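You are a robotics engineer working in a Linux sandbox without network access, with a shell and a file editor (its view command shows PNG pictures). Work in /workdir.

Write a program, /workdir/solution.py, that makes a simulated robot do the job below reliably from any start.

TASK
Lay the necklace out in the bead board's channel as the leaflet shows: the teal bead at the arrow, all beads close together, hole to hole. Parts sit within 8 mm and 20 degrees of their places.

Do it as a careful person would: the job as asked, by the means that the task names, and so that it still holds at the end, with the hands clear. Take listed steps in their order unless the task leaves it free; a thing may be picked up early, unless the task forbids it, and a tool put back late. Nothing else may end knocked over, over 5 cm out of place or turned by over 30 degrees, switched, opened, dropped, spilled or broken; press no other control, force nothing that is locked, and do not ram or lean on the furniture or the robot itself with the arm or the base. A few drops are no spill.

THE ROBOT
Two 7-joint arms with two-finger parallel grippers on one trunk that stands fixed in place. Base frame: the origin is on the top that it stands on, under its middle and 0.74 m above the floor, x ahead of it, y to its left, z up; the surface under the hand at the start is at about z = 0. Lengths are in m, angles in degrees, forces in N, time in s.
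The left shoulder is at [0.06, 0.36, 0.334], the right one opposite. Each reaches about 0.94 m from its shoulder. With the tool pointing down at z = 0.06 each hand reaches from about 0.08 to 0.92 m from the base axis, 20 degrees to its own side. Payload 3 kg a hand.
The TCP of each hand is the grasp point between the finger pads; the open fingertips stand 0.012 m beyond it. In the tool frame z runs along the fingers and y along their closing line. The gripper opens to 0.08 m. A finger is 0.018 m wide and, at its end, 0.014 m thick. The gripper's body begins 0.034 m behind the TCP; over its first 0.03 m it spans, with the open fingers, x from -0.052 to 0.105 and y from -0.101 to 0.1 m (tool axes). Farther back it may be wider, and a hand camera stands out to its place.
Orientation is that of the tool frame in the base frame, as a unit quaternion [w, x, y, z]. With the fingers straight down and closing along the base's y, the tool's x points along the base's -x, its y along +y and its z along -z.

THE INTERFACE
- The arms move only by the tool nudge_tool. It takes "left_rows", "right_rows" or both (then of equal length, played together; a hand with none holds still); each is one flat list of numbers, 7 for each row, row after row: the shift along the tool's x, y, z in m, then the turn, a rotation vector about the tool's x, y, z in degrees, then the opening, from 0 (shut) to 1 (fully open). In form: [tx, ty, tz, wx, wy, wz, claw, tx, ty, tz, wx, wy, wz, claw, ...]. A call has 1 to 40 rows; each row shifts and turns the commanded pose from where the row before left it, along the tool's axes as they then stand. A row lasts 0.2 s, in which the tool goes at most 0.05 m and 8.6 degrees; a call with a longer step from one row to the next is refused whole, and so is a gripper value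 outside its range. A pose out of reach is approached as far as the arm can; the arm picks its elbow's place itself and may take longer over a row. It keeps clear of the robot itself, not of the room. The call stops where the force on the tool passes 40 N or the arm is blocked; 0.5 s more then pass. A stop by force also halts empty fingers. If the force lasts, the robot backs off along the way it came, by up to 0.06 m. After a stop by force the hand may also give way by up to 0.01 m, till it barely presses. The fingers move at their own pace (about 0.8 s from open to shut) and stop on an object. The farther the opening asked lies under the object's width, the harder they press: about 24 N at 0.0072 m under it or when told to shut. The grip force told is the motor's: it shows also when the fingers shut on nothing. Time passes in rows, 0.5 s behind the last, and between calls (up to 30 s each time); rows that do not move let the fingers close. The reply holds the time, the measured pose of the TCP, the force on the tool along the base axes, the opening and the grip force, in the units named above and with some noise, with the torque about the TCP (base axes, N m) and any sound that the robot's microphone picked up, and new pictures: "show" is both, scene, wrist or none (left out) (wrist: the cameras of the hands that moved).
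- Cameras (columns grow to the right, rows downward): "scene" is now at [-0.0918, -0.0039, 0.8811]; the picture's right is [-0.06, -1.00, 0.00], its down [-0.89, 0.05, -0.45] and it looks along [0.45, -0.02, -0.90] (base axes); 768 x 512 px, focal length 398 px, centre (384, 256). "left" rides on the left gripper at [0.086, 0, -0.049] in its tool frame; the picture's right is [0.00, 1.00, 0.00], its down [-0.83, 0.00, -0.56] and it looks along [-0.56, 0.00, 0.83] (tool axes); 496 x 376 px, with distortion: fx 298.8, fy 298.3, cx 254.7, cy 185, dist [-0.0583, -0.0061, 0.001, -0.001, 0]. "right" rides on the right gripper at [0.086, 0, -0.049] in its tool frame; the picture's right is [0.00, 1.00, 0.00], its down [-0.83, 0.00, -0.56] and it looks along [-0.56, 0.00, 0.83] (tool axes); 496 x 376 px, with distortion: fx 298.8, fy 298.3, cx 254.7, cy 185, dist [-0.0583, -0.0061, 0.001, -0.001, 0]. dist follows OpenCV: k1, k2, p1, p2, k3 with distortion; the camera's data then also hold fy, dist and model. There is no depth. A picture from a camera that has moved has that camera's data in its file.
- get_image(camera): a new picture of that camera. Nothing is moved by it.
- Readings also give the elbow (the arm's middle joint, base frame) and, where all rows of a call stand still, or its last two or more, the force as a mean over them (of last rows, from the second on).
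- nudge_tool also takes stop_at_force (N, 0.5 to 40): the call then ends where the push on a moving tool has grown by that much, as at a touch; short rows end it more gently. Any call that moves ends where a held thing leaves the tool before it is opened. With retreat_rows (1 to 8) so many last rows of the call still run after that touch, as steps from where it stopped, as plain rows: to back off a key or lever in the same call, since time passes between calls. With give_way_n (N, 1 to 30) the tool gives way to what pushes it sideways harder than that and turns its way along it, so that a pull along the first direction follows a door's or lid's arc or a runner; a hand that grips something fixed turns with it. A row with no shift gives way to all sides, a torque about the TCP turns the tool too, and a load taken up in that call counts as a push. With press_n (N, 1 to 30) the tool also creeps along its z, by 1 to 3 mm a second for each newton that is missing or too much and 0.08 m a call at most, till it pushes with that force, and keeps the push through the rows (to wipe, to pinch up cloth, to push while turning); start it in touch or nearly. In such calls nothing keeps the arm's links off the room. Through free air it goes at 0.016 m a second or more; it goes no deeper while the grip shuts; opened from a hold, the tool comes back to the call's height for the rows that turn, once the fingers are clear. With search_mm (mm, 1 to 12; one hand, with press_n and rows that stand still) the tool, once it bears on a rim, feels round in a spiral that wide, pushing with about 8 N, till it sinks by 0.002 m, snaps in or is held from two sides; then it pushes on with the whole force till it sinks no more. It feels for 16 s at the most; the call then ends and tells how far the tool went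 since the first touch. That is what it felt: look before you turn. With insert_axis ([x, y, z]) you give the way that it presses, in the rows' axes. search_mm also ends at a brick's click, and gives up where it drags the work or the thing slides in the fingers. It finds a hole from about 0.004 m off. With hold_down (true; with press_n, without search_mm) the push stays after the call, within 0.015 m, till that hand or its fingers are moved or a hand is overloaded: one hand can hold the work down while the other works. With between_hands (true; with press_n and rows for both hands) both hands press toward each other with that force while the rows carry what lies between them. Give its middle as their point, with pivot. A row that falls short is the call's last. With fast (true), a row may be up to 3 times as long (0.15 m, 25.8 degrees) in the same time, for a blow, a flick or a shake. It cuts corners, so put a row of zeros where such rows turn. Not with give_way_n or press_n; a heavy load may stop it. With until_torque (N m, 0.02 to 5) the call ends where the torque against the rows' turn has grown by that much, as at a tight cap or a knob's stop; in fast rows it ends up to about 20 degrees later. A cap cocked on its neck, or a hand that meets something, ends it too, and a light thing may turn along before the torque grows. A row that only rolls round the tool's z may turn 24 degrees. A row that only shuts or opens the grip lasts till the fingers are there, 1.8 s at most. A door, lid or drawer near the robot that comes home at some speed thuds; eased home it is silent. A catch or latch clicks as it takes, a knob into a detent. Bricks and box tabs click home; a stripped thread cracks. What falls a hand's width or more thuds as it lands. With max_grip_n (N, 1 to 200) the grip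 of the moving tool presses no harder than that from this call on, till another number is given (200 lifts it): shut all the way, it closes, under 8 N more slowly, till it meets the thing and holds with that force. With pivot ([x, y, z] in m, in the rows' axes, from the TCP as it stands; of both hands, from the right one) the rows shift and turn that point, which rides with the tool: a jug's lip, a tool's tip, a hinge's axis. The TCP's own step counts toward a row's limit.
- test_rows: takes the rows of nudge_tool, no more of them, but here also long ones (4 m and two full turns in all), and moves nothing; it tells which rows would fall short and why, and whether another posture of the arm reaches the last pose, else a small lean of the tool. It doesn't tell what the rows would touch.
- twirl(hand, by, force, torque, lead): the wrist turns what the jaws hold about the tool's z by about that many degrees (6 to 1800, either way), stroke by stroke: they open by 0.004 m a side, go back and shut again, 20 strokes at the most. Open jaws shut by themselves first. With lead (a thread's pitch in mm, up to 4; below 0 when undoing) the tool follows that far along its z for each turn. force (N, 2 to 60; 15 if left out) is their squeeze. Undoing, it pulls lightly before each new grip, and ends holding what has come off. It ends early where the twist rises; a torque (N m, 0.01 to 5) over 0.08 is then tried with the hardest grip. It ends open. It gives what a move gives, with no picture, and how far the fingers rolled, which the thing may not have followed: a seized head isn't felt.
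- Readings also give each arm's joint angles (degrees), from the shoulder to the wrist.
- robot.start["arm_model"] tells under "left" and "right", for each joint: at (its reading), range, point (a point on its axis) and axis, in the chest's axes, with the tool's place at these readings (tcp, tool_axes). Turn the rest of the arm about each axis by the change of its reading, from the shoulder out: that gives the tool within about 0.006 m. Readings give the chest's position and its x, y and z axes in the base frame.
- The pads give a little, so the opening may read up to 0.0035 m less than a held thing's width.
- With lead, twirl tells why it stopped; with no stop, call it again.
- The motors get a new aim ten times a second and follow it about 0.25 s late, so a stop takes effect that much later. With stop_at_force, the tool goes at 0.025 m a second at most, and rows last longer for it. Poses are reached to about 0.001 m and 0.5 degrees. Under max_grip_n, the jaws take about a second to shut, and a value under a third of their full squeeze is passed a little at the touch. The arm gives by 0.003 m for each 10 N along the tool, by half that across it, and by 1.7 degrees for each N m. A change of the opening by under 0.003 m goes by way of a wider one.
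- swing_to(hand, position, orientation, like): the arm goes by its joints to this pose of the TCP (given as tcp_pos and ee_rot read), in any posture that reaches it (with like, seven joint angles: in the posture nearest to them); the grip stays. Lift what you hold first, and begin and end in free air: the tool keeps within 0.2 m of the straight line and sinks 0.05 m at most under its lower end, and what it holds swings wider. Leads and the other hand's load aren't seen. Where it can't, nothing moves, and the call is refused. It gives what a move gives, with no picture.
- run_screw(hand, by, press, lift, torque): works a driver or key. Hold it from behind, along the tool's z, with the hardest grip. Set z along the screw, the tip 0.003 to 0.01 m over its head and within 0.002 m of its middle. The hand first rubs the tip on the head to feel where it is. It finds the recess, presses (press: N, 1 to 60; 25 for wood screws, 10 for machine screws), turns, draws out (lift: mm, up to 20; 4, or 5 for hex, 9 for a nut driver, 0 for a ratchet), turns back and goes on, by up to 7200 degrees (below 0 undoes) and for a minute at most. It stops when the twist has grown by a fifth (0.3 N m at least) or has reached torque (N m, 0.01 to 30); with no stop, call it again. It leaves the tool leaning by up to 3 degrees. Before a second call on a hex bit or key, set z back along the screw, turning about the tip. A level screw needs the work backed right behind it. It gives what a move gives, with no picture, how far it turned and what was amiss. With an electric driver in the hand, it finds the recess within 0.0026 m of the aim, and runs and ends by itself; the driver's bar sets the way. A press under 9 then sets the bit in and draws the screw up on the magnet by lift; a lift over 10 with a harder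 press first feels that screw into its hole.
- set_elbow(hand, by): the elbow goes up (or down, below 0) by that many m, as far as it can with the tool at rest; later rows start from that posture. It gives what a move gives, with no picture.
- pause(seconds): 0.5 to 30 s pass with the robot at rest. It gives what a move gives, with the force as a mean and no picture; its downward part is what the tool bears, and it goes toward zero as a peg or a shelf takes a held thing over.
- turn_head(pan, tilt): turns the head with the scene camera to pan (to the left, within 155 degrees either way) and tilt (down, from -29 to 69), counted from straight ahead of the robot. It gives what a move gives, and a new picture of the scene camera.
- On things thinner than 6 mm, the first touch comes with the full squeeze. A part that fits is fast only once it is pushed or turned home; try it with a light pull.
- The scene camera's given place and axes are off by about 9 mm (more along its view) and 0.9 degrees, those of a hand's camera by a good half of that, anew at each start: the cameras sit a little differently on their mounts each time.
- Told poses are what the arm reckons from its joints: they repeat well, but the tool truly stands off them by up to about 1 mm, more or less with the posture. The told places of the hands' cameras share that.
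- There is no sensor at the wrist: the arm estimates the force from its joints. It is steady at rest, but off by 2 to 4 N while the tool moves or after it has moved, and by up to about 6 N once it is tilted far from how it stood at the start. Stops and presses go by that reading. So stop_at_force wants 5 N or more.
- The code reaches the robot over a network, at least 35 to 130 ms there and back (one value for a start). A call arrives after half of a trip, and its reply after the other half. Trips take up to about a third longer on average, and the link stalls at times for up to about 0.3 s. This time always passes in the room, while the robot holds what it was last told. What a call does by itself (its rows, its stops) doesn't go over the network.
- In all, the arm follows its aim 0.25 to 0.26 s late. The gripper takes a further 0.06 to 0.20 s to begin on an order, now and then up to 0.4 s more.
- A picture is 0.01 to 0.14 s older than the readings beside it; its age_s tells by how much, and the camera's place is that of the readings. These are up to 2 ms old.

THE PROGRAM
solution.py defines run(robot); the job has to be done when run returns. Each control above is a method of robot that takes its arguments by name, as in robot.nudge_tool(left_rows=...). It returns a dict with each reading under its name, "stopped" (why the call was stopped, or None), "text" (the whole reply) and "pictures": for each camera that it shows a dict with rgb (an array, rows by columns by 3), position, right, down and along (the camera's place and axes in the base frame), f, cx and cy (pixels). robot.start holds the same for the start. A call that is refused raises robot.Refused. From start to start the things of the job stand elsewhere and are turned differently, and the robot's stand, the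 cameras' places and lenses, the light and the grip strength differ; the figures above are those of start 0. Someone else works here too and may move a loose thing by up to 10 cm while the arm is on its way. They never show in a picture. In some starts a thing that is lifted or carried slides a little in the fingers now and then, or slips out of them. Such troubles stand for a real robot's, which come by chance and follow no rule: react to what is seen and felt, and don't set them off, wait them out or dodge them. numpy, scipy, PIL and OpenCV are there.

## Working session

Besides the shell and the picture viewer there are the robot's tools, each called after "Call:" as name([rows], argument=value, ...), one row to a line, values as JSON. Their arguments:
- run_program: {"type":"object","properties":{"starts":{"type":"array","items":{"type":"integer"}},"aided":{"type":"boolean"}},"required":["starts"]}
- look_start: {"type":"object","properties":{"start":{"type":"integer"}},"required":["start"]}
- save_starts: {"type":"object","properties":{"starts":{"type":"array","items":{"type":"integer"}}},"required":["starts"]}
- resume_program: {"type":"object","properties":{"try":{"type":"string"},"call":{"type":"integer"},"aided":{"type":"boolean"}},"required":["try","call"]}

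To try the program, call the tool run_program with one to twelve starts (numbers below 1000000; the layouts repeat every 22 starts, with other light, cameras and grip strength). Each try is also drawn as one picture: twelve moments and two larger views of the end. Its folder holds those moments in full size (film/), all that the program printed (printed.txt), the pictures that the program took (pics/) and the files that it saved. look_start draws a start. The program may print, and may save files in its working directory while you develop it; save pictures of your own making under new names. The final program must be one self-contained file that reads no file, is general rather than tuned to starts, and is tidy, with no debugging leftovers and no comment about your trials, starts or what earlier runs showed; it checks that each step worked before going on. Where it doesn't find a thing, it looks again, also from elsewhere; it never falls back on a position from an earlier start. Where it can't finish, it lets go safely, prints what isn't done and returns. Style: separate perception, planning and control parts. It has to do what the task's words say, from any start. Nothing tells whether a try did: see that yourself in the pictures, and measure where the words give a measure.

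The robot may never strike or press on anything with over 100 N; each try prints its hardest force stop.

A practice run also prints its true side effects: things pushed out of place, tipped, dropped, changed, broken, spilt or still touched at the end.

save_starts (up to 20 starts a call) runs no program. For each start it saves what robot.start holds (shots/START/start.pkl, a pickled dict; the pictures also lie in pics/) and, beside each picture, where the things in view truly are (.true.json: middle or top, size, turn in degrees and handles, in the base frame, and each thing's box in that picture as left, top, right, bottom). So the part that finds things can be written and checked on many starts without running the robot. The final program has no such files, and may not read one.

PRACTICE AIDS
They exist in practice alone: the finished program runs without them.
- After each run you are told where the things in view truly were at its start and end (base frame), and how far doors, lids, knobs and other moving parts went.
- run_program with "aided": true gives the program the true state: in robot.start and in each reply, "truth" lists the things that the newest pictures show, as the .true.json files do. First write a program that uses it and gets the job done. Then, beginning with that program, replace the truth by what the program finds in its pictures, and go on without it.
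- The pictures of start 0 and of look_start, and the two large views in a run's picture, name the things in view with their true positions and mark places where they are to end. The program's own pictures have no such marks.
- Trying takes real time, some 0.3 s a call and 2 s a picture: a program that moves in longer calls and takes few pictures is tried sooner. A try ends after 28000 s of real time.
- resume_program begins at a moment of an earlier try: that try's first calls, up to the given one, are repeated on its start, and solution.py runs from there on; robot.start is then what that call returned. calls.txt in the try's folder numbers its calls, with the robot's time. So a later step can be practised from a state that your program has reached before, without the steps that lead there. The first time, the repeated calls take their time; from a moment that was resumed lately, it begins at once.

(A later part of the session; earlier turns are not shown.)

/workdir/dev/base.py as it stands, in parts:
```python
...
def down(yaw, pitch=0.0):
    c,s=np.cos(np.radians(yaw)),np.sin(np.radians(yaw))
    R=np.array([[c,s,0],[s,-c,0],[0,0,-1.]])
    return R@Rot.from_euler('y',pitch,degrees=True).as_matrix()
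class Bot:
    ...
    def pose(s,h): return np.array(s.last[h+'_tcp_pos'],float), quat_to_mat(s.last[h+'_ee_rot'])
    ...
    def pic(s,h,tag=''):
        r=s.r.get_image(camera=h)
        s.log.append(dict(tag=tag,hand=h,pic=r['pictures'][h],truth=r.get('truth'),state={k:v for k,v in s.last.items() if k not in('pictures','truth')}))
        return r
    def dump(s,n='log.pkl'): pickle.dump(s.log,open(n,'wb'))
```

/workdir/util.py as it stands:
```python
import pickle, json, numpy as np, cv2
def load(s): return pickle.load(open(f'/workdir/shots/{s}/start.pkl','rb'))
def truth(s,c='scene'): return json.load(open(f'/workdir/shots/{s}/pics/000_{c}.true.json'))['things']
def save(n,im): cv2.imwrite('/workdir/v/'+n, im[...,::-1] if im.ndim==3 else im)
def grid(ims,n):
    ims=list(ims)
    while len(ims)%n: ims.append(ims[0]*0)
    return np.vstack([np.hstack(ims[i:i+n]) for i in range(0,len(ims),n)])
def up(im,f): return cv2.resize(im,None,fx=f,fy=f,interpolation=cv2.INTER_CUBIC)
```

```bash
cd /workdir; cat >> dev/base.py <<'E'

SH={'left':np.array([0.06,0.36]),'right':np.array([0.06,-0.36])}
MID={'left':-45.,'right':45.}
def wrap(a): return (a+180)%360-180
def split(h,p,R):
    z=R[:,2]; ax=np.cross([0,0,-1.],z); n=np.linalg.norm(ax)
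    tilt=ax/n*np.arctan2(n,-z[2]) if n>1e-9 else np.zeros(3)
    R0=Rot.from_rotvec(-tilt).as_matrix()@R
    yaw=np.degrees(np.arctan2(R0[1,0],R0[0,0]))
    d=p[:2]-SH[h]; az=np.degrees(np.arctan2(d[1],d[0]))
    rel=wrap(yaw-az-180-MID[h])+MID[h]
    return np.r_[np.linalg.norm(d),az,p[2],rel,tilt[:2]]
def join(h,c):
    a=np.radians(c[1])
    return np.r_[SH[h]+c[0]*np.array([np.cos(a),np.sin(a)]),c[2]], Rot.from_rotvec([c[4],c[5],0]).as_matrix()@down(c[3]+c[1]+180)
def polar_rows(h,poses,claw):
    out=[]
    for (p0,R0),(p1,R1) in zip(poses,poses[1:]):
        a,b=split(h,p0,R0),split(h,p1,R1)
        n=1
        while True:
            P=[join(h,a+(b-a)*i/n) for i in range(n+1)]
            r=[np.r_[A.T@(q-p),np.degrees(Rot.from_matrix(A.T@B).as_rotvec()),claw] for (p,A),(q,B) in zip(P,P[1:])]
            r=np.array(r)
            k=max(np.linalg.norm(r[:,:3],axis=1).max()/0.045,np.linalg.norm(r[:,3:6],axis=1).max()/8.3)
            if k<=1: break
            n=max(n+1,int(np.ceil(n*k)))
        out+=list(r)
    return np.array(out)
def travel(s,h,*poses,claw=None,quiet=False):
    if claw is not None: s.claw[h]=claw
    poses=[(np.array(p,float),R) for p,R in poses]
    rows=polar_rows(h,[s.pose(h)]+poses,s.claw[h])
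    for i in range(0,len(rows),40):
        s.last=s.r.nudge_tool(**{h+'_rows':[float(x) for x in rows[i:i+40].ravel()]})
    p,R=poses[-1]; q,Q=s.pose(h)
    e=np.linalg.norm(q-p)
    if not quiet: print(h,np.round(split(h,p,R),2),'t',s.last['time'],'err',round(e*1000,1),np.round(np.degrees(Rot.from_matrix(R.T@Q).magnitude()),1),s.last['stopped'] or '',s.last[h+'_joint angles'], s.last['text'].split('\n')[-1] if e>0.004 else '')
    return e<0.004
Bot.travel=travel
def qq(R):
    x=Rot.from_matrix(R).as_quat(); return [float(x[3]),float(x[0]),float(x[1]),float(x[2])]
def swing(b,h,p,R,like=None):
    try:
        kw={} if like is None else dict(like=[float(v) for v in like])
        b.last=b.r.swing_to(hand=h,position=[float(v) for v in p],orientation=qq(R),**kw)
        print('swing',b.last['time'],b.last[h+'_tcp_pos'],b.last[h+'_joint angles'],b.last['stopped'])
        return True
    except b.r.Refused as e: print('refused',e)
Bot.swing=swing
def test(b,h,*poses):
    P=[b.pose(h)]+[(np.array(p,float),R) for p,R in poses]
    rows=[np.r_[A.T@(q-p),np.degrees(Rot.from_matrix(A.T@B).as_rotvec()),b.claw[h]] for (p,A),(q,B) in zip(P,P[1:])]
    return b.r.test_rows(**{h+'_rows':[float(v) for v in np.ravel(rows)]})
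Bot.test=test
def park(b,h):
    p,R=b.pose(h); y=np.sign(SH[h][1])
    b.travel(h,([p[0],p[1],max(p[2],0.36)],R),([0.38,0.38*y,0.55],down(180)))
Bot.park=park
E
cat > dev/t2.py <<'E'
def run(robot):
    b=Bot(robot)
    b.park('left'); b.park('right')
    b.pic('scene')
    b.travel('right',([0.35,-0.1,0.3],down(220)))
    print(b.test('right',([0.3,0,0.03],down(220))))
    for yaw in (180,225,270,330,135):
        R=down(yaw,34); c=np.array([0.238,-0.074,0.02])
        cam=c+[0,0,0.24]
        b.travel('right',(cam-R@np.array([0.086,0,-0.049]),R)); b.pic('right')
    R=down(180,-20)
    for p in ([0.40,-0.10,0.10],[0.455,-0.08,0.065],[0.46,-0.14,0.065],[0.465,-0.20,0.065],[0.465,-0.22,0.07]):
        b.travel('right',(p,R)); b.pic('right')
    b.travel('right',([0.35,-0.1,0.2],down(180)))
    b.travel('right',([0.25,0.0,0.2],down(0))); b.pic('right')
    b.travel('right',([0.25,0.1,0.12],down(30,-20))); b.pic('right')
    b.travel('right',([0.25,0.25,0.15],down(330))); b.pic('right')
    b.travel('right',([0.35,0.0,0.2],down(230)))
    b.pic('scene')
    rng=np.random.default_rng(0)
    for i in range(40):
        c=np.array([rng.uniform(0.3,0.6),rng.uniform(0,75),rng.choice([0.09,0.15]),45+rng.uniform(-150,150),0,0])
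        p,R=join('right',c)
        if p[0]>0.36 or p[0]<0.17: continue
        b.travel('right',(p,R))
    b.dump()
E
cat dev/base.py dev/t2.py > solution.py
```

```text
(no output)
```

Call:
run_program(starts=[0], aided=true)

```text
start 0: the program ran to its end; ended at 104 s after 51 calls; force stops 0; side effects: none; picture: runs/006_start0/film.png
truly, at the start (base frame, m): bead board middle [0.238, -0.074, 0.01], turned -98.0 degrees; large teal barrel bead middle [0.109, 0.111, 0.014], turned -147.0 degrees; gold melon bead middle [0.272, 0.167, 0.019], turned -89.0 degrees; gold melon bead middle [0.273, 0.111, 0.019], turned -89.0 degrees; red barrel bead middle [0.21, 0.215, 0.025], turned -63.0 degrees; red barrel bead middle [0.207, -0.356, 0.025], turned -70.0 degrees; white melon bead middle [0.401, -0.255, 0.011], turned -130.0 degrees; white melon bead middle [0.27, -0.307, 0.02], turned -90.0 degrees; blue barrel bead middle [0.383, -0.469, 0.011], turned -50.0 degrees; blue barrel bead middle [0.271, 0.223, 0.021], turned -89.0 degrees; orange faceted bead middle [0.323, 0.127, 0.019], turned -89.0 degrees; orange faceted bead middle [0.261, 0.318, 0.01], turned -122.0 degrees; green barrel bead middle [0.411, 0.287, 0.01], turned 173.0 degrees; green barrel bead middle [0.22, -0.307, 0.02], turned 56.0 degrees; purple faceted bead middle [0.314, -0.474, 0.009], turned 93.0 degrees; purple faceted bead middle [0.089, 0.229, 0.009], turned -42.0 degrees
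truly, at the end (base frame, m): bead board middle [0.238, -0.074, 0.01], turned -98.0 degrees; large teal barrel bead middle [0.109, 0.111, 0.014], turned -147.0 degrees; gold melon bead middle [0.272, 0.167, 0.019], turned -89.0 degrees; gold melon bead middle [0.273, 0.111, 0.019], turned -89.0 degrees; red barrel bead middle [0.21, 0.215, 0.025], turned -63.0 degrees; red barrel bead middle [0.207, -0.356, 0.025], turned -70.0 degrees; white melon bead middle [0.401, -0.255, 0.011], turned -130.0 degrees; white melon bead middle [0.27, -0.307, 0.02], turned -90.0 degrees; blue barrel bead middle [0.271, 0.223, 0.021], turned -89.0 degrees; orange faceted bead middle [0.323, 0.127, 0.019], turned -89.0 degrees; orange faceted bead middle [0.261, 0.318, 0.01], turned -122.0 degrees; green barrel bead middle [0.411, 0.287, 0.01], turned 173.0 degrees; green barrel bead middle [0.22, -0.307, 0.02], turned 56.0 degrees; purple faceted bead middle [0.089, 0.229, 0.009], turned -42.0 degrees; black barrel bead middle [0.27, -0.251, 0.018], turned -90.0 degrees; black barrel bead middle [0.22, -0.265, 0.018], turned -90.0 degrees
, -11.3, 0.1, 153.5, 0.1, 38.1, -118.3] 
right [ 5.0000e-01  6.7560e+01  1.2000e-01  1.4244e+02 -1.7000e-01  3.0000e-01] t 36.5 err 1.3 0.3  [63.9, 19.1, 0.5, 125.2, 13.8, 53.0, -155.7] 
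right [ 0.64 72.7   0.15 77.3   0.    0.  ] t 38.8 err 1.0 0.6  [82.1, 28.7, -10.2, 107.1, 7.1, 44.7, -81.4] 
right [ 0.46 51.15  0.2  -1.15  0.    0.  ] t 41.9 err 0.9 0.3  [82.9, -3.1, -31.9, 143.5, -2.7, 39.0, 2.9] 
right [ 0.54 68.46  0.09 76.99  0.    0.  ] t 44.9 err 1.1 0.7  [81.6, 23.5, -12.5, 127.9, 9.7, 29.9, -84.2] 
right [  0.3   64.31   0.15 -94.92   0.     0.  ] t 49.8 err 2.3 0.8  [80.8, -22.6, -21.6, 173.8, -17.9, 27.8, 107.6] 
right [ 0.34 50.3   0.15 79.62  0.    0.  ] t 54.4 err 0.8 0.6  [104.4, -26.3, -64.0, 164.4, -42.6, 36.3, -50.5] 
right [ 0.34 54.11  0.15 52.61  0.    0.  ] t 55.5 err 0.8 0.7  [103.6, -22.4, -57.8, 164.8, -36.9, 33.1, -26.1] 
right [ 0.41 42.86  0.15 -8.44  0.    0.  ] t 57.9 err 0.9 0.3  [102.0, -6.6, -61.3, 154.6, -11.5, 29.1, 16.5] 
right [  0.37  46.74   0.09 -79.8    0.     0.  ] t 60.2 err 0.5 0.5  [105.0, 5.7, -54.0, 161.4, 17.5, 15.7, 67.2] 
right [5.5000e-01 5.9030e+01 9.0000e-02 1.5795e+02 0.0000e+00 0.0000e+00] t 67.0 err 0.8 0.3  [57.0, 23.6, 1.9, 126.8, -1.7, 29.9, -156.7] 
right [  0.32  25.21   0.09 -59.92   0.     0.  ] t 73.8 err 1.1 0.4  [67.8, -3.9, -46.5, 170.4, -12.9, 12.4, 69.0] 
right [  0.44  59.72   0.15 -89.39   0.     0.  ] t 75.9 err 1.4 0.2  [83.6, 0.3, -23.7, 149.8, 0.0, 30.0, 89.4] 
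right [4.9000e-01 6.9540e+01 9.0000e-02 1.8138e+02 0.0000e+00 0.0000e+00] t 83.2 err 0.9 0.6  [57.3, 16.9, 11.1, 139.2, -7.0, 24.7, -177.0] 
right [6.0000e-01 7.1170e+01 9.0000e-02 1.2232e+02 0.0000e+00 0.0000e+00] t 85.2 err 0.8 0.4  [71.2, 29.3, 0.0, 116.6, -0.2, 34.1, -121.8] 
right [4.2000e-01 5.5090e+01 1.5000e-01 1.7462e+02 0.0000e+00 0.0000e+00] t 86.9 err 1.3 0.8  [53.3, -1.0, 1.7, 152.2, 0.2, 28.2, -175.1] 
right [3.3000e-01 5.4680e+01 1.5000e-01 1.7323e+02 0.0000e+00 0.0000e+00] t 88.1 err 0.7 0.3  [55.4, -15.3, -0.9, 167.9, -0.3, 27.3, -172.9] 
right [  0.57  61.68   0.09 -35.29   0.     0.  ] t 93.7 err 1.4 0.5  [70.3, 25.9, -8.1, 123.2, 6.8, 31.8, 30.6] 
right [  0.54  69.26   0.09 -25.16   0.     0.  ] t 94.8 err 0.6 0.3  [72.7, 22.3, -3.3, 129.3, 2.8, 28.3, 22.8] 
right [3.2000e-01 2.5820e+01 9.0000e-02 1.8482e+02 0.0000e+00 0.0000e+00] t 99.6 err 1.4 0.3  [22.5, -3.1, 3.7, 170.4, 1.5, 12.5, -186.0] 
right [ 0.49 71.93  0.09  5.82  0.    0.  ] t 103.5 err 2.9 0.9  [66.6, 16.8, 4.7, 138.9, -3.3, 24.7, -2.9]
```

```bash
cd /workdir; cut -c1-260 runs/006_start0/printed.txt | head -24
```

```text
left [ 0.32  3.58  0.55 -3.58  0.    0.  ] t 3.2 err 0.7 0.2  [14.2, -40.9, -10.9, 122.9, -7.0, 97.3, 5.1] 
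right [ 0.32 -3.58  0.55  3.58  0.    0.  ] t 5.1 err 1.5 0.4  [-1.7, -40.1, -1.2, 123.1, -0.6, 96.7, -2.6] 
right [ 0.39 41.88  0.3  -1.88  0.    0.  ] t 7.5 err 2.6 0.4  [20.6, -27.4, 20.7, 149.8, 10.9, 56.9, -7.0] 
{'stopped': None, 'text': 'every row is in reach', 'every row is in reach': '', 'truth': [{'name': 'bead board', 'centre': [0.238, -0.074, 0.01], 'size': [0.244, 0.215, 0.021], 'yaw': -98.0, 'tilt': 0, 'foot_top_z': [0.0, 0.021]}, {'name': 'large teal barrel b
right [  0.36  52.19   0.17 -52.19   0.     0.59] t 9.6 err 0.7 0.2  [18.7, -1.0, 23.7, 145.2, 25.0, 64.7, 25.7] 
right [  0.38  56.6    0.17 -11.6   -0.42   0.42] t 11.4 err 1.6 0.2  [24.8, 7.0, 29.3, 135.2, 2.4, 72.1, 8.6] 
right [ 0.37 61.65  0.17 28.35 -0.59  0.  ] t 13.2 err 0.9 0.2  [31.6, 5.2, 36.0, 137.8, -15.9, 71.1, -12.1] 
right [ 0.34 65.55  0.17 84.45 -0.3  -0.51] t 15.4 err 0.6 0.3  [39.0, -15.1, 40.5, 159.9, -31.1, 47.2, -47.6] 
right [  0.33  50.65   0.17 -95.65   0.42   0.42] t 21.3 err 0.6 0.3  [32.1, -15.2, 6.3, 163.3, 49.8, 49.3, 44.1] 
right [  0.43  37.41   0.1  -37.41  -0.    -0.35] t 24.0 err 1.4 0.2  [38.4, 8.5, -7.2, 151.4, -73.9, 9.6, 103.7] 
right [  0.48  35.33   0.06 -35.33  -0.    -0.35] t 25.0 err 1.7 0.2  [37.1, 20.8, -7.8, 140.0, -74.5, 7.4, 103.7] 
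right [  0.46  28.81   0.06 -28.81  -0.    -0.35] t 26.0 err 1.2 0.3  [35.0, 19.4, -14.0, 142.3, -87.8, 2.8, 109.9] 
right [  0.44  21.56   0.06 -21.56  -0.    -0.35] t 27.0 err 0.7 0.3  [29.7, 18.9, -17.3, 142.5, -103.2, -0.7, 117.2] 
right [  0.43  19.07   0.07 -19.07  -0.    -0.35] t 27.8 err 1.4 0.5  [22.7, 17.4, -13.1, 143.6, -106.1, -0.1, 116.7] 
right [  0.39  41.88   0.2  -41.88   0.     0.  ] t 29.9 err 0.6 0.7  [33.2, -14.6, 9.2, 156.8, 3.9, 37.3, 39.4] 
right [  0.41  62.18   0.2  117.82   0.     0.  ] t 34.8 err 1.1 0.5  [61.9, -11.3, 0.1, 153.5, 0.1, 38.1, -118.3] 
right [ 5.0000e-01  6.7560e+01  1.2000e-01  1.4244e+02 -1.7000e-01  3.0000e-01] t 36.5 err 1.3 0.3  [63.9, 19.1, 0.5, 125.2, 13.8, 53.0, -155.7] 
right [ 0.64 72.7   0.15 77.3   0.    0.  ] t 38.8 err 1.0 0.6  [82.1, 28.7, -10.2, 107.1, 7.1, 44.7, -81.4] 
right [ 0.46 51.15  0.2  -1.15  0.    0.  ] t 41.9 err 0.9 0.3  [82.9, -3.1, -31.9, 143.5, -2.7, 39.0, 2.9] 
right [ 0.54 68.46  0.09 76.99  0.    0.  ] t 44.9 err 1.1 0.7  [81.6, 23.5, -12.5, 127.9, 9.7, 29.9, -84.2] 
right [  0.3   64.31   0.15 -94.92   0.     0.  ] t 49.8 err 2.3 0.8  [80.8, -22.6, -21.6, 173.8, -17.9, 27.8, 107.6] 
right [ 0.34 50.3   0.15 79.62  0.    0.  ] t 54.4 err 0.8 0.6  [104.4, -26.3, -64.0, 164.4, -42.6, 36.3, -50.5] 
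right [ 0.34 54.11  0.15 52.61  0.    0.  ] t 55.5 err 0.8 0.7  [103.6, -22.4, -57.8, 164.8, -36.9, 33.1, -26.1] 
right [ 0.41 42.86  0.15 -8.44  0.    0.  ] t 57.9 err 0.9 0.3  [102.0, -6.6, -61.3, 154.6, -11.5, 29.1, 16.5] 
```

```bash
cd /workdir; python3 -c "
from util import *
L=pickle.load(open('runs/006_start0/log.pkl','rb'))
print([l['hand'] for l in L])
save('a.png',grid([up(L[i]['pic']['rgb'],1.5) for i in (1,2,9,11,12,13)],2))
save('b.png',np.vstack([L[0]['pic']['rgb'],L[14]['pic']['rgb']]))
"
```

```text
['scene', 'right', 'right', 'right', 'right', 'right', 'right', 'right', 'right', 'right', 'right', 'right', 'right', 'right', 'scene']
```

View /workdir/v/a.png

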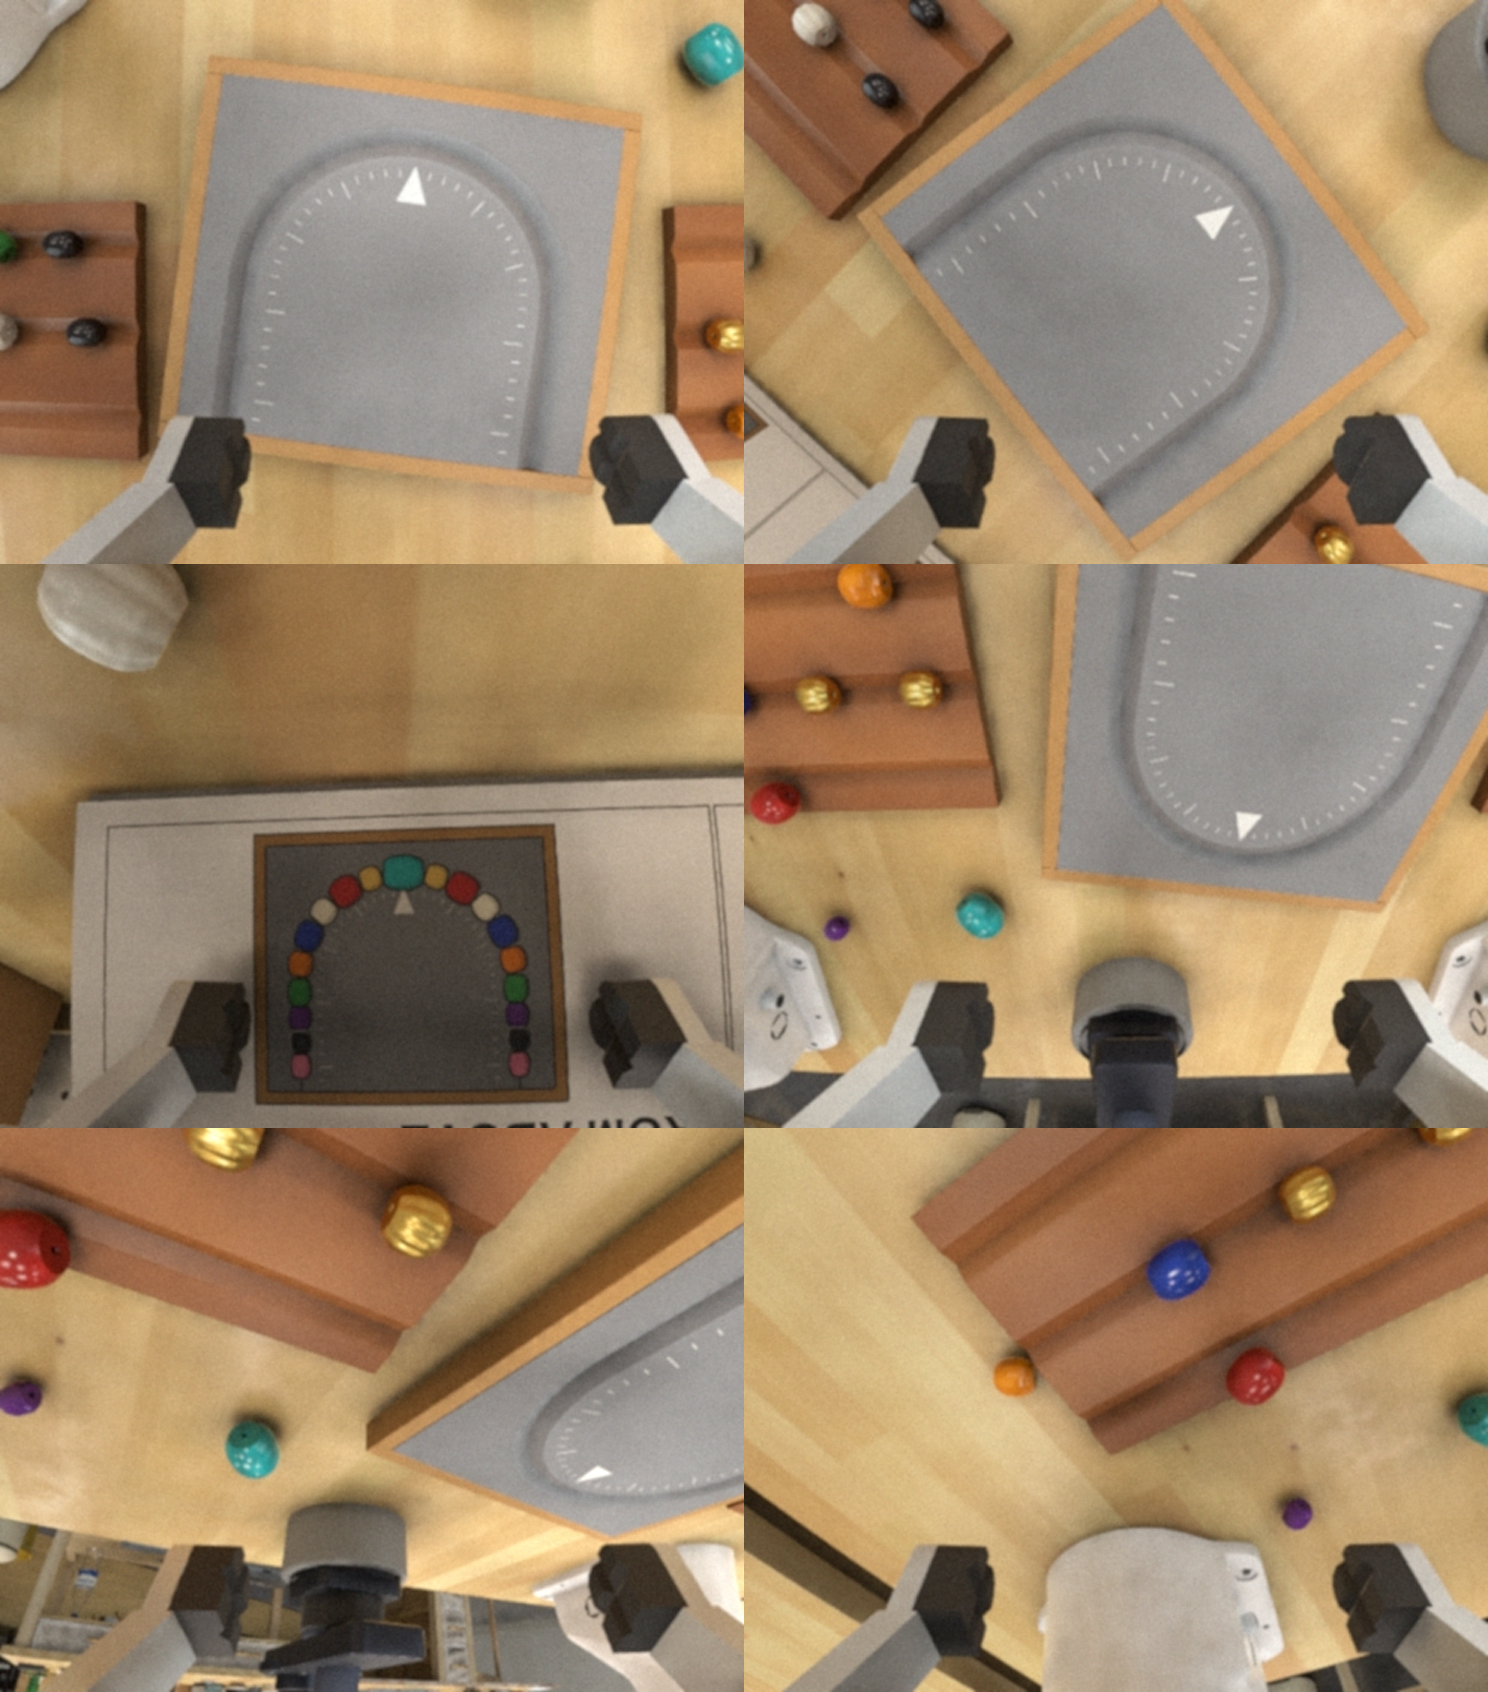

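View /workdir/v/b.png

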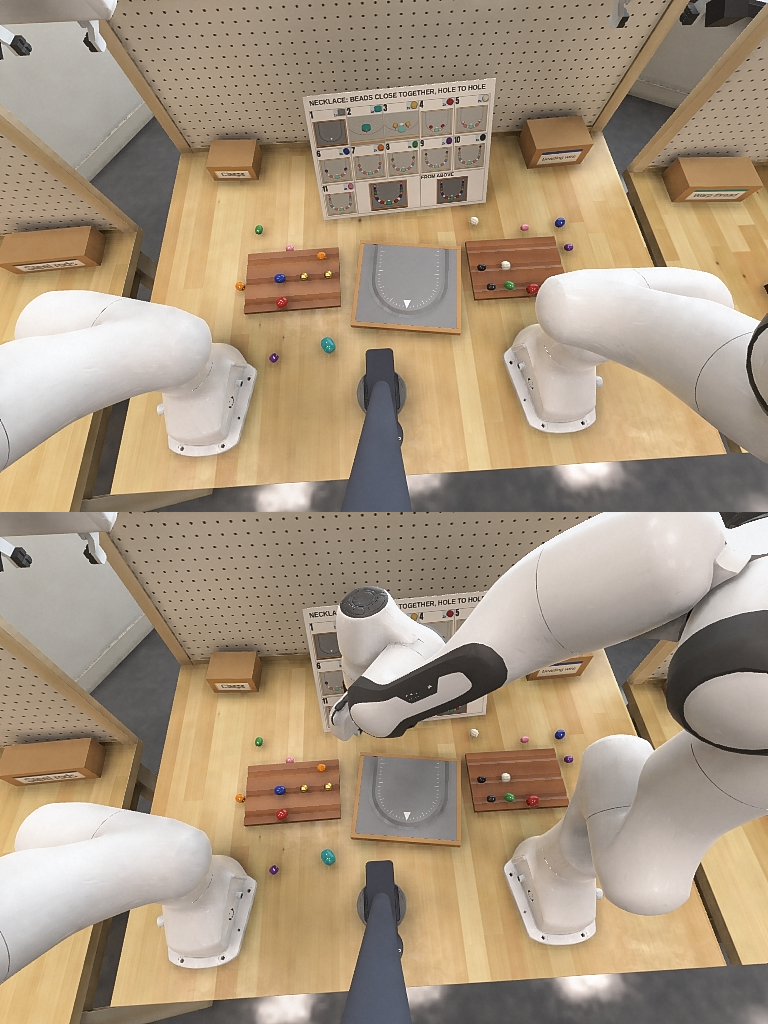

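```bash
cd /workdir; cat >> util.py <<'E'
from scipy.spatial.transform import Rotation as Rot
class Cam:
    def __init__(s,p,corr=None):
        s.rgb=p['rgb']; s.o=np.array(p['position'],float)
        M=np.array([p['right'],p['down'],p['along']],float).T
        u,_,v=np.linalg.svd(M); s.R=u@v
        if corr is not None:
            s.o=s.o+s.R@corr[:3]; s.R=s.R@Rot.from_rotvec(corr[3:6]).as_matrix()
        s.f=np.array([p['f'],p.get('fy',p['f'])]); s.c=np.array([p['cx'],p['cy']]); s.k=np.array(p.get('dist',[0]*5),float)
    def proj(s,P):
        X=(np.asarray(P)-s.o)@s.R; x=X[...,0]/X[...,2]; y=X[...,1]/X[...,2]
        r=x*x+y*y; k=s.k; g=1+r*(k[0]+r*(k[1]+r*k[4]))
        return np.stack([x*g+2*k[2]*x*y+k[3]*(r+2*x*x),y*g+k[2]*(r+2*y*y)+2*k[3]*x*y],-1)*s.f+s.c
    def ray(s,uv):
        d=(np.asarray(uv,float)-s.c)/s.f; x,y=d[...,0],d[...,1]; k=s.k
        for i in range(10):
            r=x*x+y*y; g=1+r*(k[0]+r*(k[1]+r*k[4]))
            x,y=(d[...,0]-2*k[2]*x*y-k[3]*(r+2*x*x))/g,(d[...,1]-k[2]*(r+2*y*y)-2*k[3]*x*y)/g
        v=np.stack([x,y,np.ones_like(x)],-1)@s.R.T
        return v/np.linalg.norm(v,axis=-1,keepdims=True)
    def onz(s,uv,z):
        d=s.ray(uv); return s.o+d*((z-s.o[2])/d[...,2:])
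    def sample(s,P):
        uv=s.proj(P).astype(np.float32)
        return cv2.remap(s.rgb,uv[...,0],uv[...,1],cv2.INTER_CUBIC)
E
python3 - <<'E'
from util import *
L=pickle.load(open('runs/006_start0/log.pkl','rb'))
a=np.radians(-98); ex=np.array([np.cos(a),np.sin(a),0]); ey=np.array([-np.sin(a),np.cos(a),0])
X,Y=np.meshgrid(np.arange(-130,130,0.2)/1000,np.arange(115,-115,-0.2)/1000)
P=np.array([0.238,-0.074,0.02])+X[...,None]*ex+Y[...,None]*ey
im=Cam(L[1]['pic']).sample(P)
for t in range(-120,121,20):
    cv2.line(im,((t+130)*5,0),((t+130)*5,15),(255,0,0),1); cv2.putText(im,str(t),((t+130)*5,30),0,0.5,(255,0,0))
    cv2.line(im,(0,(115-t)*5),(15,(115-t)*5),(255,0,0),1); cv2.putText(im,str(t),(18,(115-t)*5),0,0.5,(255,0,0))
save('a.png',im)
# leaflet panel
c=Cam(L[9]['pic'])
save('b.png',up(c.rgb[160:376,150:400],5))
E
```

```text
(no output)
```

View /workdir/v/a.png

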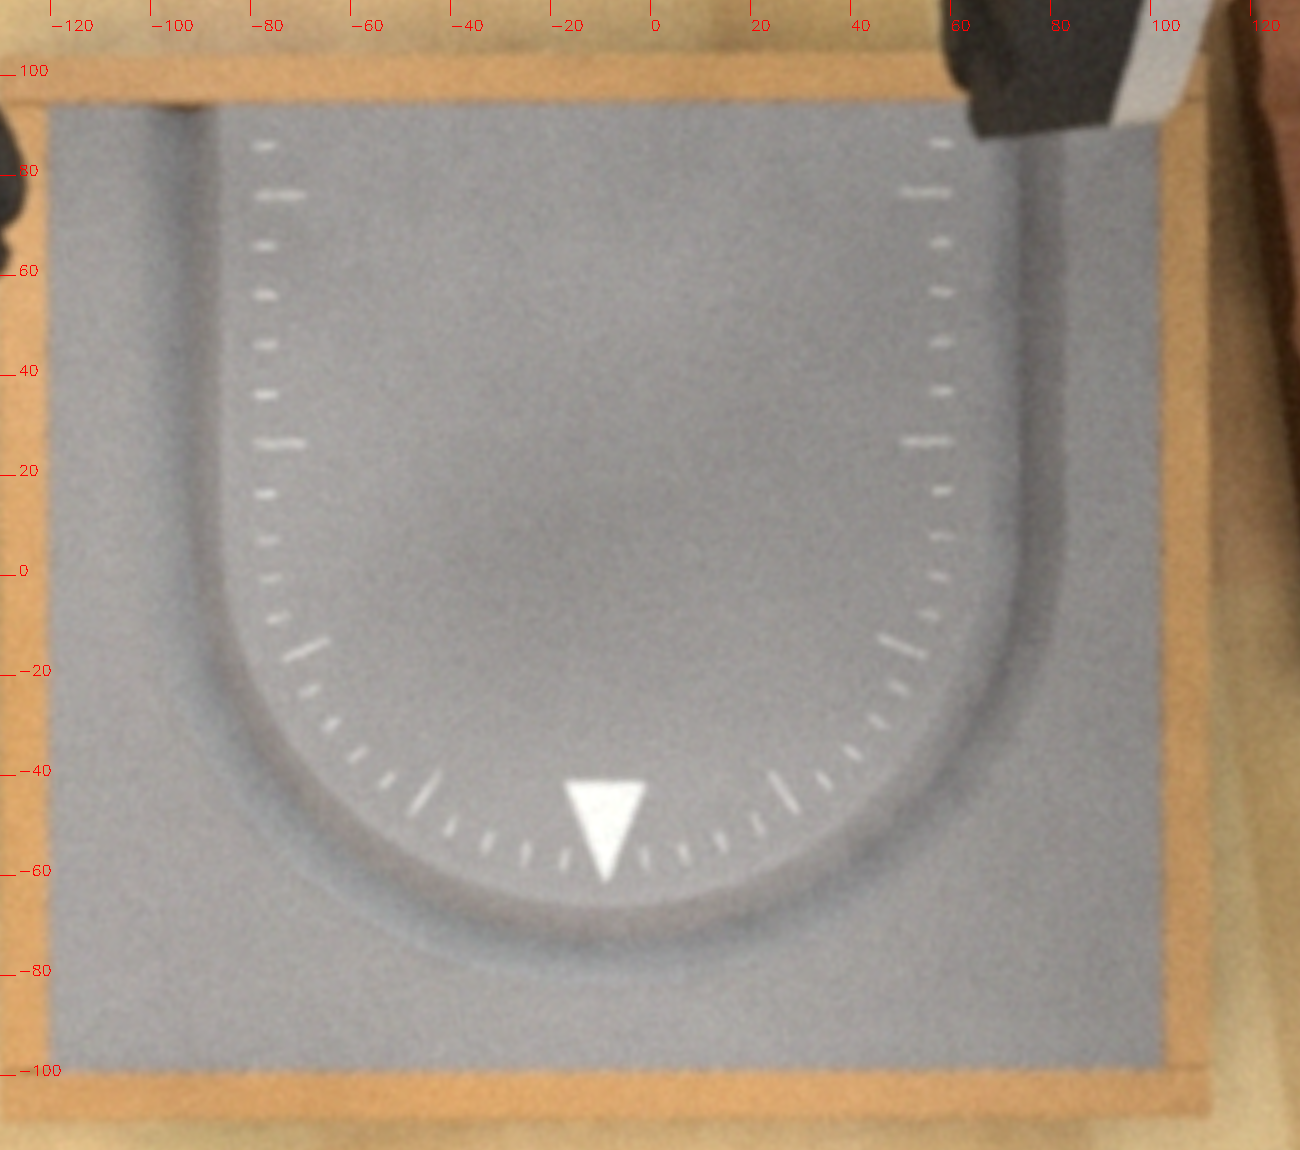

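View /workdir/v/b.png

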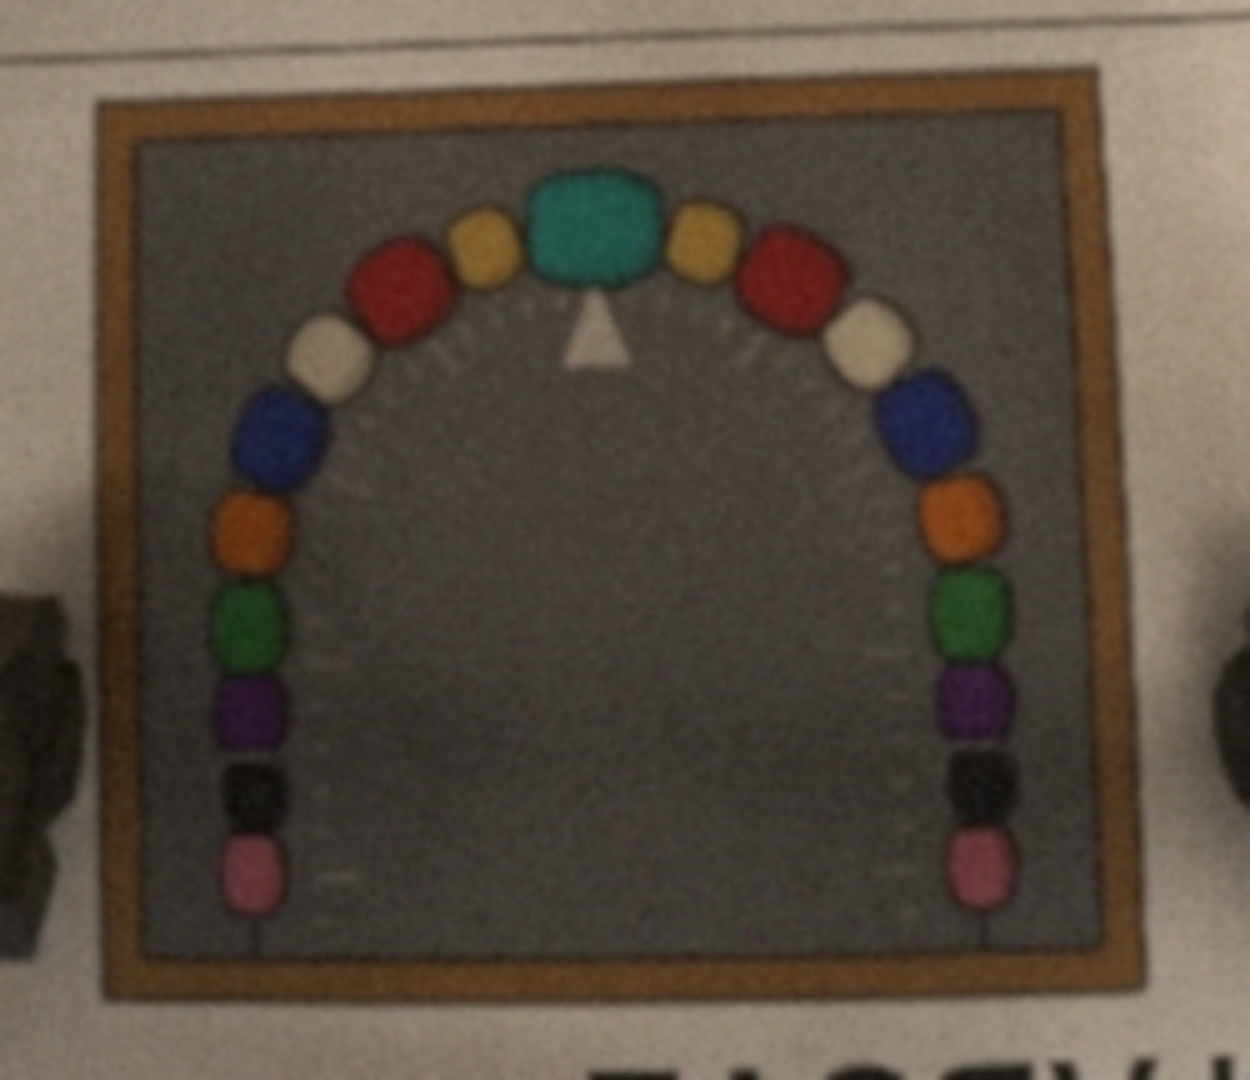

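```bash
cd /workdir; cat > dev/fitboard.py <<'E'
import sys; sys.path.insert(0,'/workdir')
from util import *
from scipy.optimize import least_squares
L=pickle.load(open('runs/006_start0/log.pkl','rb'))
def chan(s,R,y0,off=0):
    s=np.asarray(s,float); a=np.clip(s/R,-np.pi/2,np.pi/2); e=np.abs(s)-np.abs(a)*R
    return np.stack([(R-off)*np.sin(a),y0-(R-off)*np.cos(a)+e],-1)
K=np.array([k for k in range(-21,22) if k])
def ticks(m):
    R,y0,o1,o2,sp=m[:5]
    return chan(K*sp,R,y0,np.where(K%5==0,o2,o1))
def world(b,xy,z=0):
    c,s=np.cos(b[3]),np.sin(b[3])
    return np.c_[xy@np.array([[c,s],[-s,c]])+b[:2],np.full(len(xy),b[2]+z)]
def blobs(rgb):
    g=cv2.GaussianBlur(rgb.astype(np.float32).mean(2),(0,0),0.7)
    t=g-cv2.medianBlur(g.astype(np.uint8),11)
    n,lab,st,_=cv2.connectedComponentsWithStats((t>7).astype(np.uint8))
    out=[]
    for i in range(1,n):
        if 4<=st[i,4]<150:
            y,x=np.nonzero(lab==i); w=t[y,x]-5; out.append([(x*w).sum()/w.sum(),(y*w).sum()/w.sum()])
    return np.array(out)
views=[1,2,3,4,5,11]
B=[blobs(L[i]['pic']['rgb']) for i in views]
x=np.r_[0.238,-0.074,0.02,np.radians(-98),0.085,0.012,0.0165,0.019,0.01, 0,0,0,0,0,0]
x[9]=0.009
for thr in (6,4,3,2,1.5):
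    M=[]
    for i,b in zip(views,B):
        uv=Cam(L[i]['pic'],x[9:]).proj(world(x[:4],ticks(x[4:9])))
        if thr==6:
            best=max(((np.exp(-(np.linalg.norm(uv[:,None]+[dx,dy]-b,axis=2).min(1)/2)**2).sum(),dx,dy) for dx in range(-14,15) for dy in range(-14,15))); uv=uv+best[1:]; print(best)
        D=np.linalg.norm(uv[:,None]-b,axis=2); ok=D.min(1)<min(thr,3); M.append((ok,b[D.argmin(1)[ok]]))
    def res(x): return np.concatenate([(Cam(L[i]['pic'],x[9:]).proj(world(x[:4],ticks(x[4:9])))[ok]-uv).ravel() for i,(ok,uv) in zip(views,M)]+[[(x[5]-0.012)*1e4,(x[8]-0.01)*1e6]])
    r=least_squares(res,x,x_scale=0.001,loss='soft_l1',f_scale=0.3); x=r.x
    print(thr,[m[0].sum() for m in M],np.std(r.fun),np.round(x*1000,2),np.degrees(x[3]))
np.save('dev/x006.npy',x)
X,Y=np.meshgrid(np.arange(-130,130,0.2)/1000,np.arange(115,-115,-0.2)/1000)
P=world(x[:4],np.c_[X.ravel(),Y.ravel()]).reshape(*X.shape,3)
im=np.median([Cam(L[i]['pic'],x[9:]).sample(P) for i in views[:5]],axis=0).astype(np.uint8)
for t in range(-120,121,20):
    cv2.line(im,((t+130)*5,0),((t+130)*5,15),(255,0,0),1); cv2.putText(im,str(t),((t+130)*5,30),0,0.5,(255,0,0))
    cv2.line(im,(0,(115-t)*5),(15,(115-t)*5),(255,0,0),1); cv2.putText(im,str(t),(18,(115-t)*5),0,0.5,(255,0,0))
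g=im.astype(float)
def edges(p,t):
    d=np.abs(np.gradient(cv2.GaussianBlur(p[None].astype(np.float32),(0,0),2)[0],axis=0)).sum(1)
    return [(round(t[i]*1000,1),round(float(d[i]),1)) for i in range(1,len(d)-1) if d[i]>d[i-1] and d[i]>=d[i+1] and d[i]>0.9]
print('x',edges(g[300:350].mean(0),X[0])); print('y',edges(g[:,645:655].mean(1),Y[:,0])); print('y2',edges(g[:,100:130].mean(1),Y[:,0]))
save('a.png',im)
E
python3 dev/fitboard.py
```

```text
(np.float64(3.595816546973874), 13, -3)
(np.float64(10.467769766919243), 13, 6)
(np.float64(10.558152221510216), 10, -3)
(np.float64(5.3623087851937), 14, -13)
(np.float64(5.493601481847772), 14, -10)
(np.float64(4.44531493085493), 10, 2)
6 [np.int64(5), np.int64(18), np.int64(18), np.int64(9), np.int64(8), np.int64(5)] 3.879247188656821 [  241.15   -74.23    61.85 -1891.25    85.06    12.      17.71    18.34
    10.      14.74    26.61   -33.09    88.25   -86.19   199.87] -108.36041832526605
4 [np.int64(9), np.int64(5), np.int64(16), np.int64(7), np.int64(4), np.int64(4)] 1.066120212171294 [  240.51   -74.23    69.98 -1934.79    85.54    12.      20.64    20.8
    10.      15.08    25.68   -33.84    86.75   -92.78   244.54] -110.85549901118404
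3 [np.int64(10), np.int64(6), np.int64(20), np.int64(6), np.int64(6), np.int64(5)] 1.1169802756723681 [  239.82   -73.89    70.11 -1934.8     85.5     12.      21.77    21.26
    10.      15.63    25.11   -31.4     86.26   -95.05   241.92] -110.85571778850256
2 [np.int64(8), np.int64(4), np.int64(17), np.int64(4), np.int64(4), np.int64(4)] 0.8108145235009452 [  239.82   -73.58    66.82 -1903.68    85.49    12.      21.75    21.17
    10.      14.51    22.49   -29.08    75.65   -86.29   210.85] -109.07304159134934
1.5 [np.int64(5), np.int64(4), np.int64(11), np.int64(4), np.int64(2), np.int64(3)] 0.5422262696265826 [  239.96   -73.46    67.54 -1899.43    85.34    12.      21.47    20.94
    10.      15.18    23.26   -30.5     77.96   -89.36   209.37] -108.82921365136566
x [(np.float64(-118.8), 0.9), (np.float64(-116.0), 1.8), (np.float64(-113.0), 4.9), (np.float64(-103.6), 7.4), (np.float64(-100.0), 1.5), (np.float64(-86.4), 2.2), (np.float64(-84.8), 1.8), (np.float64(-82.6), 2.8), (np.float64(-81.0), 2.5), (np.float64(-76.0), 1.8), (np.float64(-74.2), 5.2), (np.float64(-67.8), 4.5), (np.float64(-65.8), 0.9), (np.float64(-63.6), 1.3), (np.float64(-49.8), 1.0), (np.float64(-45.6), 1.0), (np.float64(-30.2), 1.0), (np.float64(-19.2), 1.0), (np.float64(-6.4), 1.2), (np.float64(-3.0), 1.1), (np.float64(18.6), 1.2), (np.float64(39.2), 0.9), (np.float64(45.0), 1.1), (np.float64(47.8), 0.9), (np.float64(57.8), 0.9), (np.float64(58.8), 1.1), (np.float64(61.6), 1.3), (np.float64(63.2), 1.4), (np.float64(64.6), 1.1), (np.float64(68.8), 1.9), (np.float64(70.6), 3.1), (np.float64(74.4), 4.8), (np.float64(76.0), 2.2), (np.float64(78.0), 2.0), (np.float64(80.2), 2.1), (np.float64(83.6), 5.1), (np.float64(87.0), 1.8), (np.float64(90.6), 2.6), (np.float64(100.2), 1.3), (np.float64(101.6),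 1.1), (np.float64(103.8), 3.7), (np.float64(109.0), 1.7), (np.float64(109.6), 2.2), (np.float64(110.6), 1.9), (np.float64(116.0), 11.9), (np.float64(121.0), 1.2), (np.float64(124.2), 2.4), (np.float64(128.2), 7.2)]
y [(np.float64(112.0), 5.3), (np.float64(111.2), 5.9), (np.float64(108.8), 6.9), (np.float64(107.8), 1.2), (np.float64(105.0), 2.7), (np.float64(103.0), 1.2), (np.float64(100.0), 2.3), (np.float64(98.4), 4.6), (np.float64(95.4), 1.5), (np.float64(92.8), 1.3), (np.float64(90.6), 3.9), (np.float64(88.6), 4.0), (np.float64(88.0), 4.1), (np.float64(86.6), 2.5), (np.float64(84.6), 0.9), (np.float64(84.0), 1.1), (np.float64(82.6), 1.3), (np.float64(80.2), 2.0), (np.float64(72.6), 1.9), (np.float64(64.6), 1.1), (np.float64(62.0), 1.5), (np.float64(57.2), 2.3), (np.float64(54.0), 1.1), (np.float64(51.4), 1.0), (np.float64(50.2), 1.6), (np.float64(47.6), 1.2), (np.float64(45.4), 1.8), (np.float64(44.2), 1.3), (np.float64(42.2), 1.6), (np.float64(40.6), 1.4), (np.float64(37.6), 1.2), (np.float64(33.0), 1.0), (np.float64(31.8), 1.2), (np.float64(28.6), 1.6), (np.float64(27.0), 2.1), (np.float64(25.4), 1.6), (np.float64(22.6), 1.0), (np.float64(16.6), 2.0), (np.float64(15.4), 1.6), (np.float64(11.2), 1.8), (np.float64(9.2), 2.9), (np.float64(7.6), 1.4), (np.float64(0.8), 1.0), (np.float64(-0.4), 1.4), (np.float64(-2.0), 1.2), (np.float64(-2.8), 1.2), (np.float64(-4.0), 2.7), (np.float64(-7.4), 1.0), (np.float64(-9.8), 1.2), (np.float64(-12.2), 1.0), (np.float64(-15.8), 1.1), (np.float64(-17.6), 1.6), (np.float64(-19.0), 1.6), (np.float64(-26.0), 1.4), (np.float64(-28.6), 1.8), (np.float64(-30.0), 1.5), (np.float64(-31.6), 1.1), (np.float64(-34.2), 1.0), (np.float64(-36.2), 0.9), (np.float64(-37.2), 1.2), (np.float64(-38.2), 1.2), (np.float64(-40.4), 10.5), (np.float64(-42.2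), 17.3), (np.float64(-43.6), 3.5), (np.float64(-45.8), 5.4), (np.float64(-49.0), 1.5), (np.float64(-51.4), 2.5), (np.float64(-52.8), 3.4), (np.float64(-54.2), 1.1), (np.float64(-55.6), 1.1), (np.float64(-57.4), 3.7), (np.float64(-59.2), 2.4), (np.float64(-64.2), 3.6), (np.float64(-66.8), 1.8), (np.float64(-70.4), 3.2), (np.float64(-72.0), 2.3), (np.float64(-72.8), 3.2), (np.float64(-75.8), 3.5), (np.float64(-78.6), 1.5), (np.float64(-80.8), 1.9), (np.float64(-83.0), 0.9), (np.float64(-85.0), 1.3), (np.float64(-87.4), 1.2), (np.float64(-88.8), 2.1), (np.float64(-92.8), 4.5), (np.float64(-94.4), 4.8), (np.float64(-96.6), 1.3), (np.float64(-99.6), 2.4), (np.float64(-102.2), 3.6), (np.float64(-104.4), 3.2), (np.float64(-107.2), 2.3), (np.float64(-109.0), 1.0), (np.float64(-110.6), 2.6), (np.float64(-114.2), 1.2)]
y2 [(np.float64(107.6), 1.0), (np.float64(104.4), 1.1), (np.float64(99.2), 1.7), (np.float64(97.0), 1.3), (np.float64(94.8), 4.3), (np.float64(92.4), 1.2), (np.float64(91.4), 1.9), (np.float64(89.0), 2.9), (np.float64(86.6), 1.4), (np.float64(84.6), 2.1), (np.float64(82.8), 2.7), (np.float64(80.0), 1.1), (np.float64(75.8), 1.4), (np.float64(74.4), 1.1), (np.float64(72.0), 1.1), (np.float64(69.2), 1.8), (np.float64(66.6), 1.6), (np.float64(64.2), 1.1), (np.float64(58.8), 1.8), (np.float64(51.2), 1.0), (np.float64(24.0), 1.5), (np.float64(14.0), 0.9), (np.float64(12.8), 1.0), (np.float64(9.0), 1.4), (np.float64(-7.8), 1.0), (np.float64(-15.4), 1.4), (np.float64(-34.8), 1.1), (np.float64(-37.6), 0.9), (np.float64(-40.0), 1.0), (np.float64(-52.4), 1.1), (np.float64(-57.0), 1.1), (np.float64(-61.8), 1.2), (np.float64(-77.8), 1.0), (np.float64(-82.0), 0.9), (np.float64(-85.6), 3.0), (np.float64(-88.2), 1.2), (np.float64(-91.6), 1.4), (np.float64(-93.8), 1.5), (np.float64(-96.0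), 2.8), (np.float64(-99.8), 3.2), (np.float64(-102.0), 1.1), (np.float64(-110.2), 1.7)]
```

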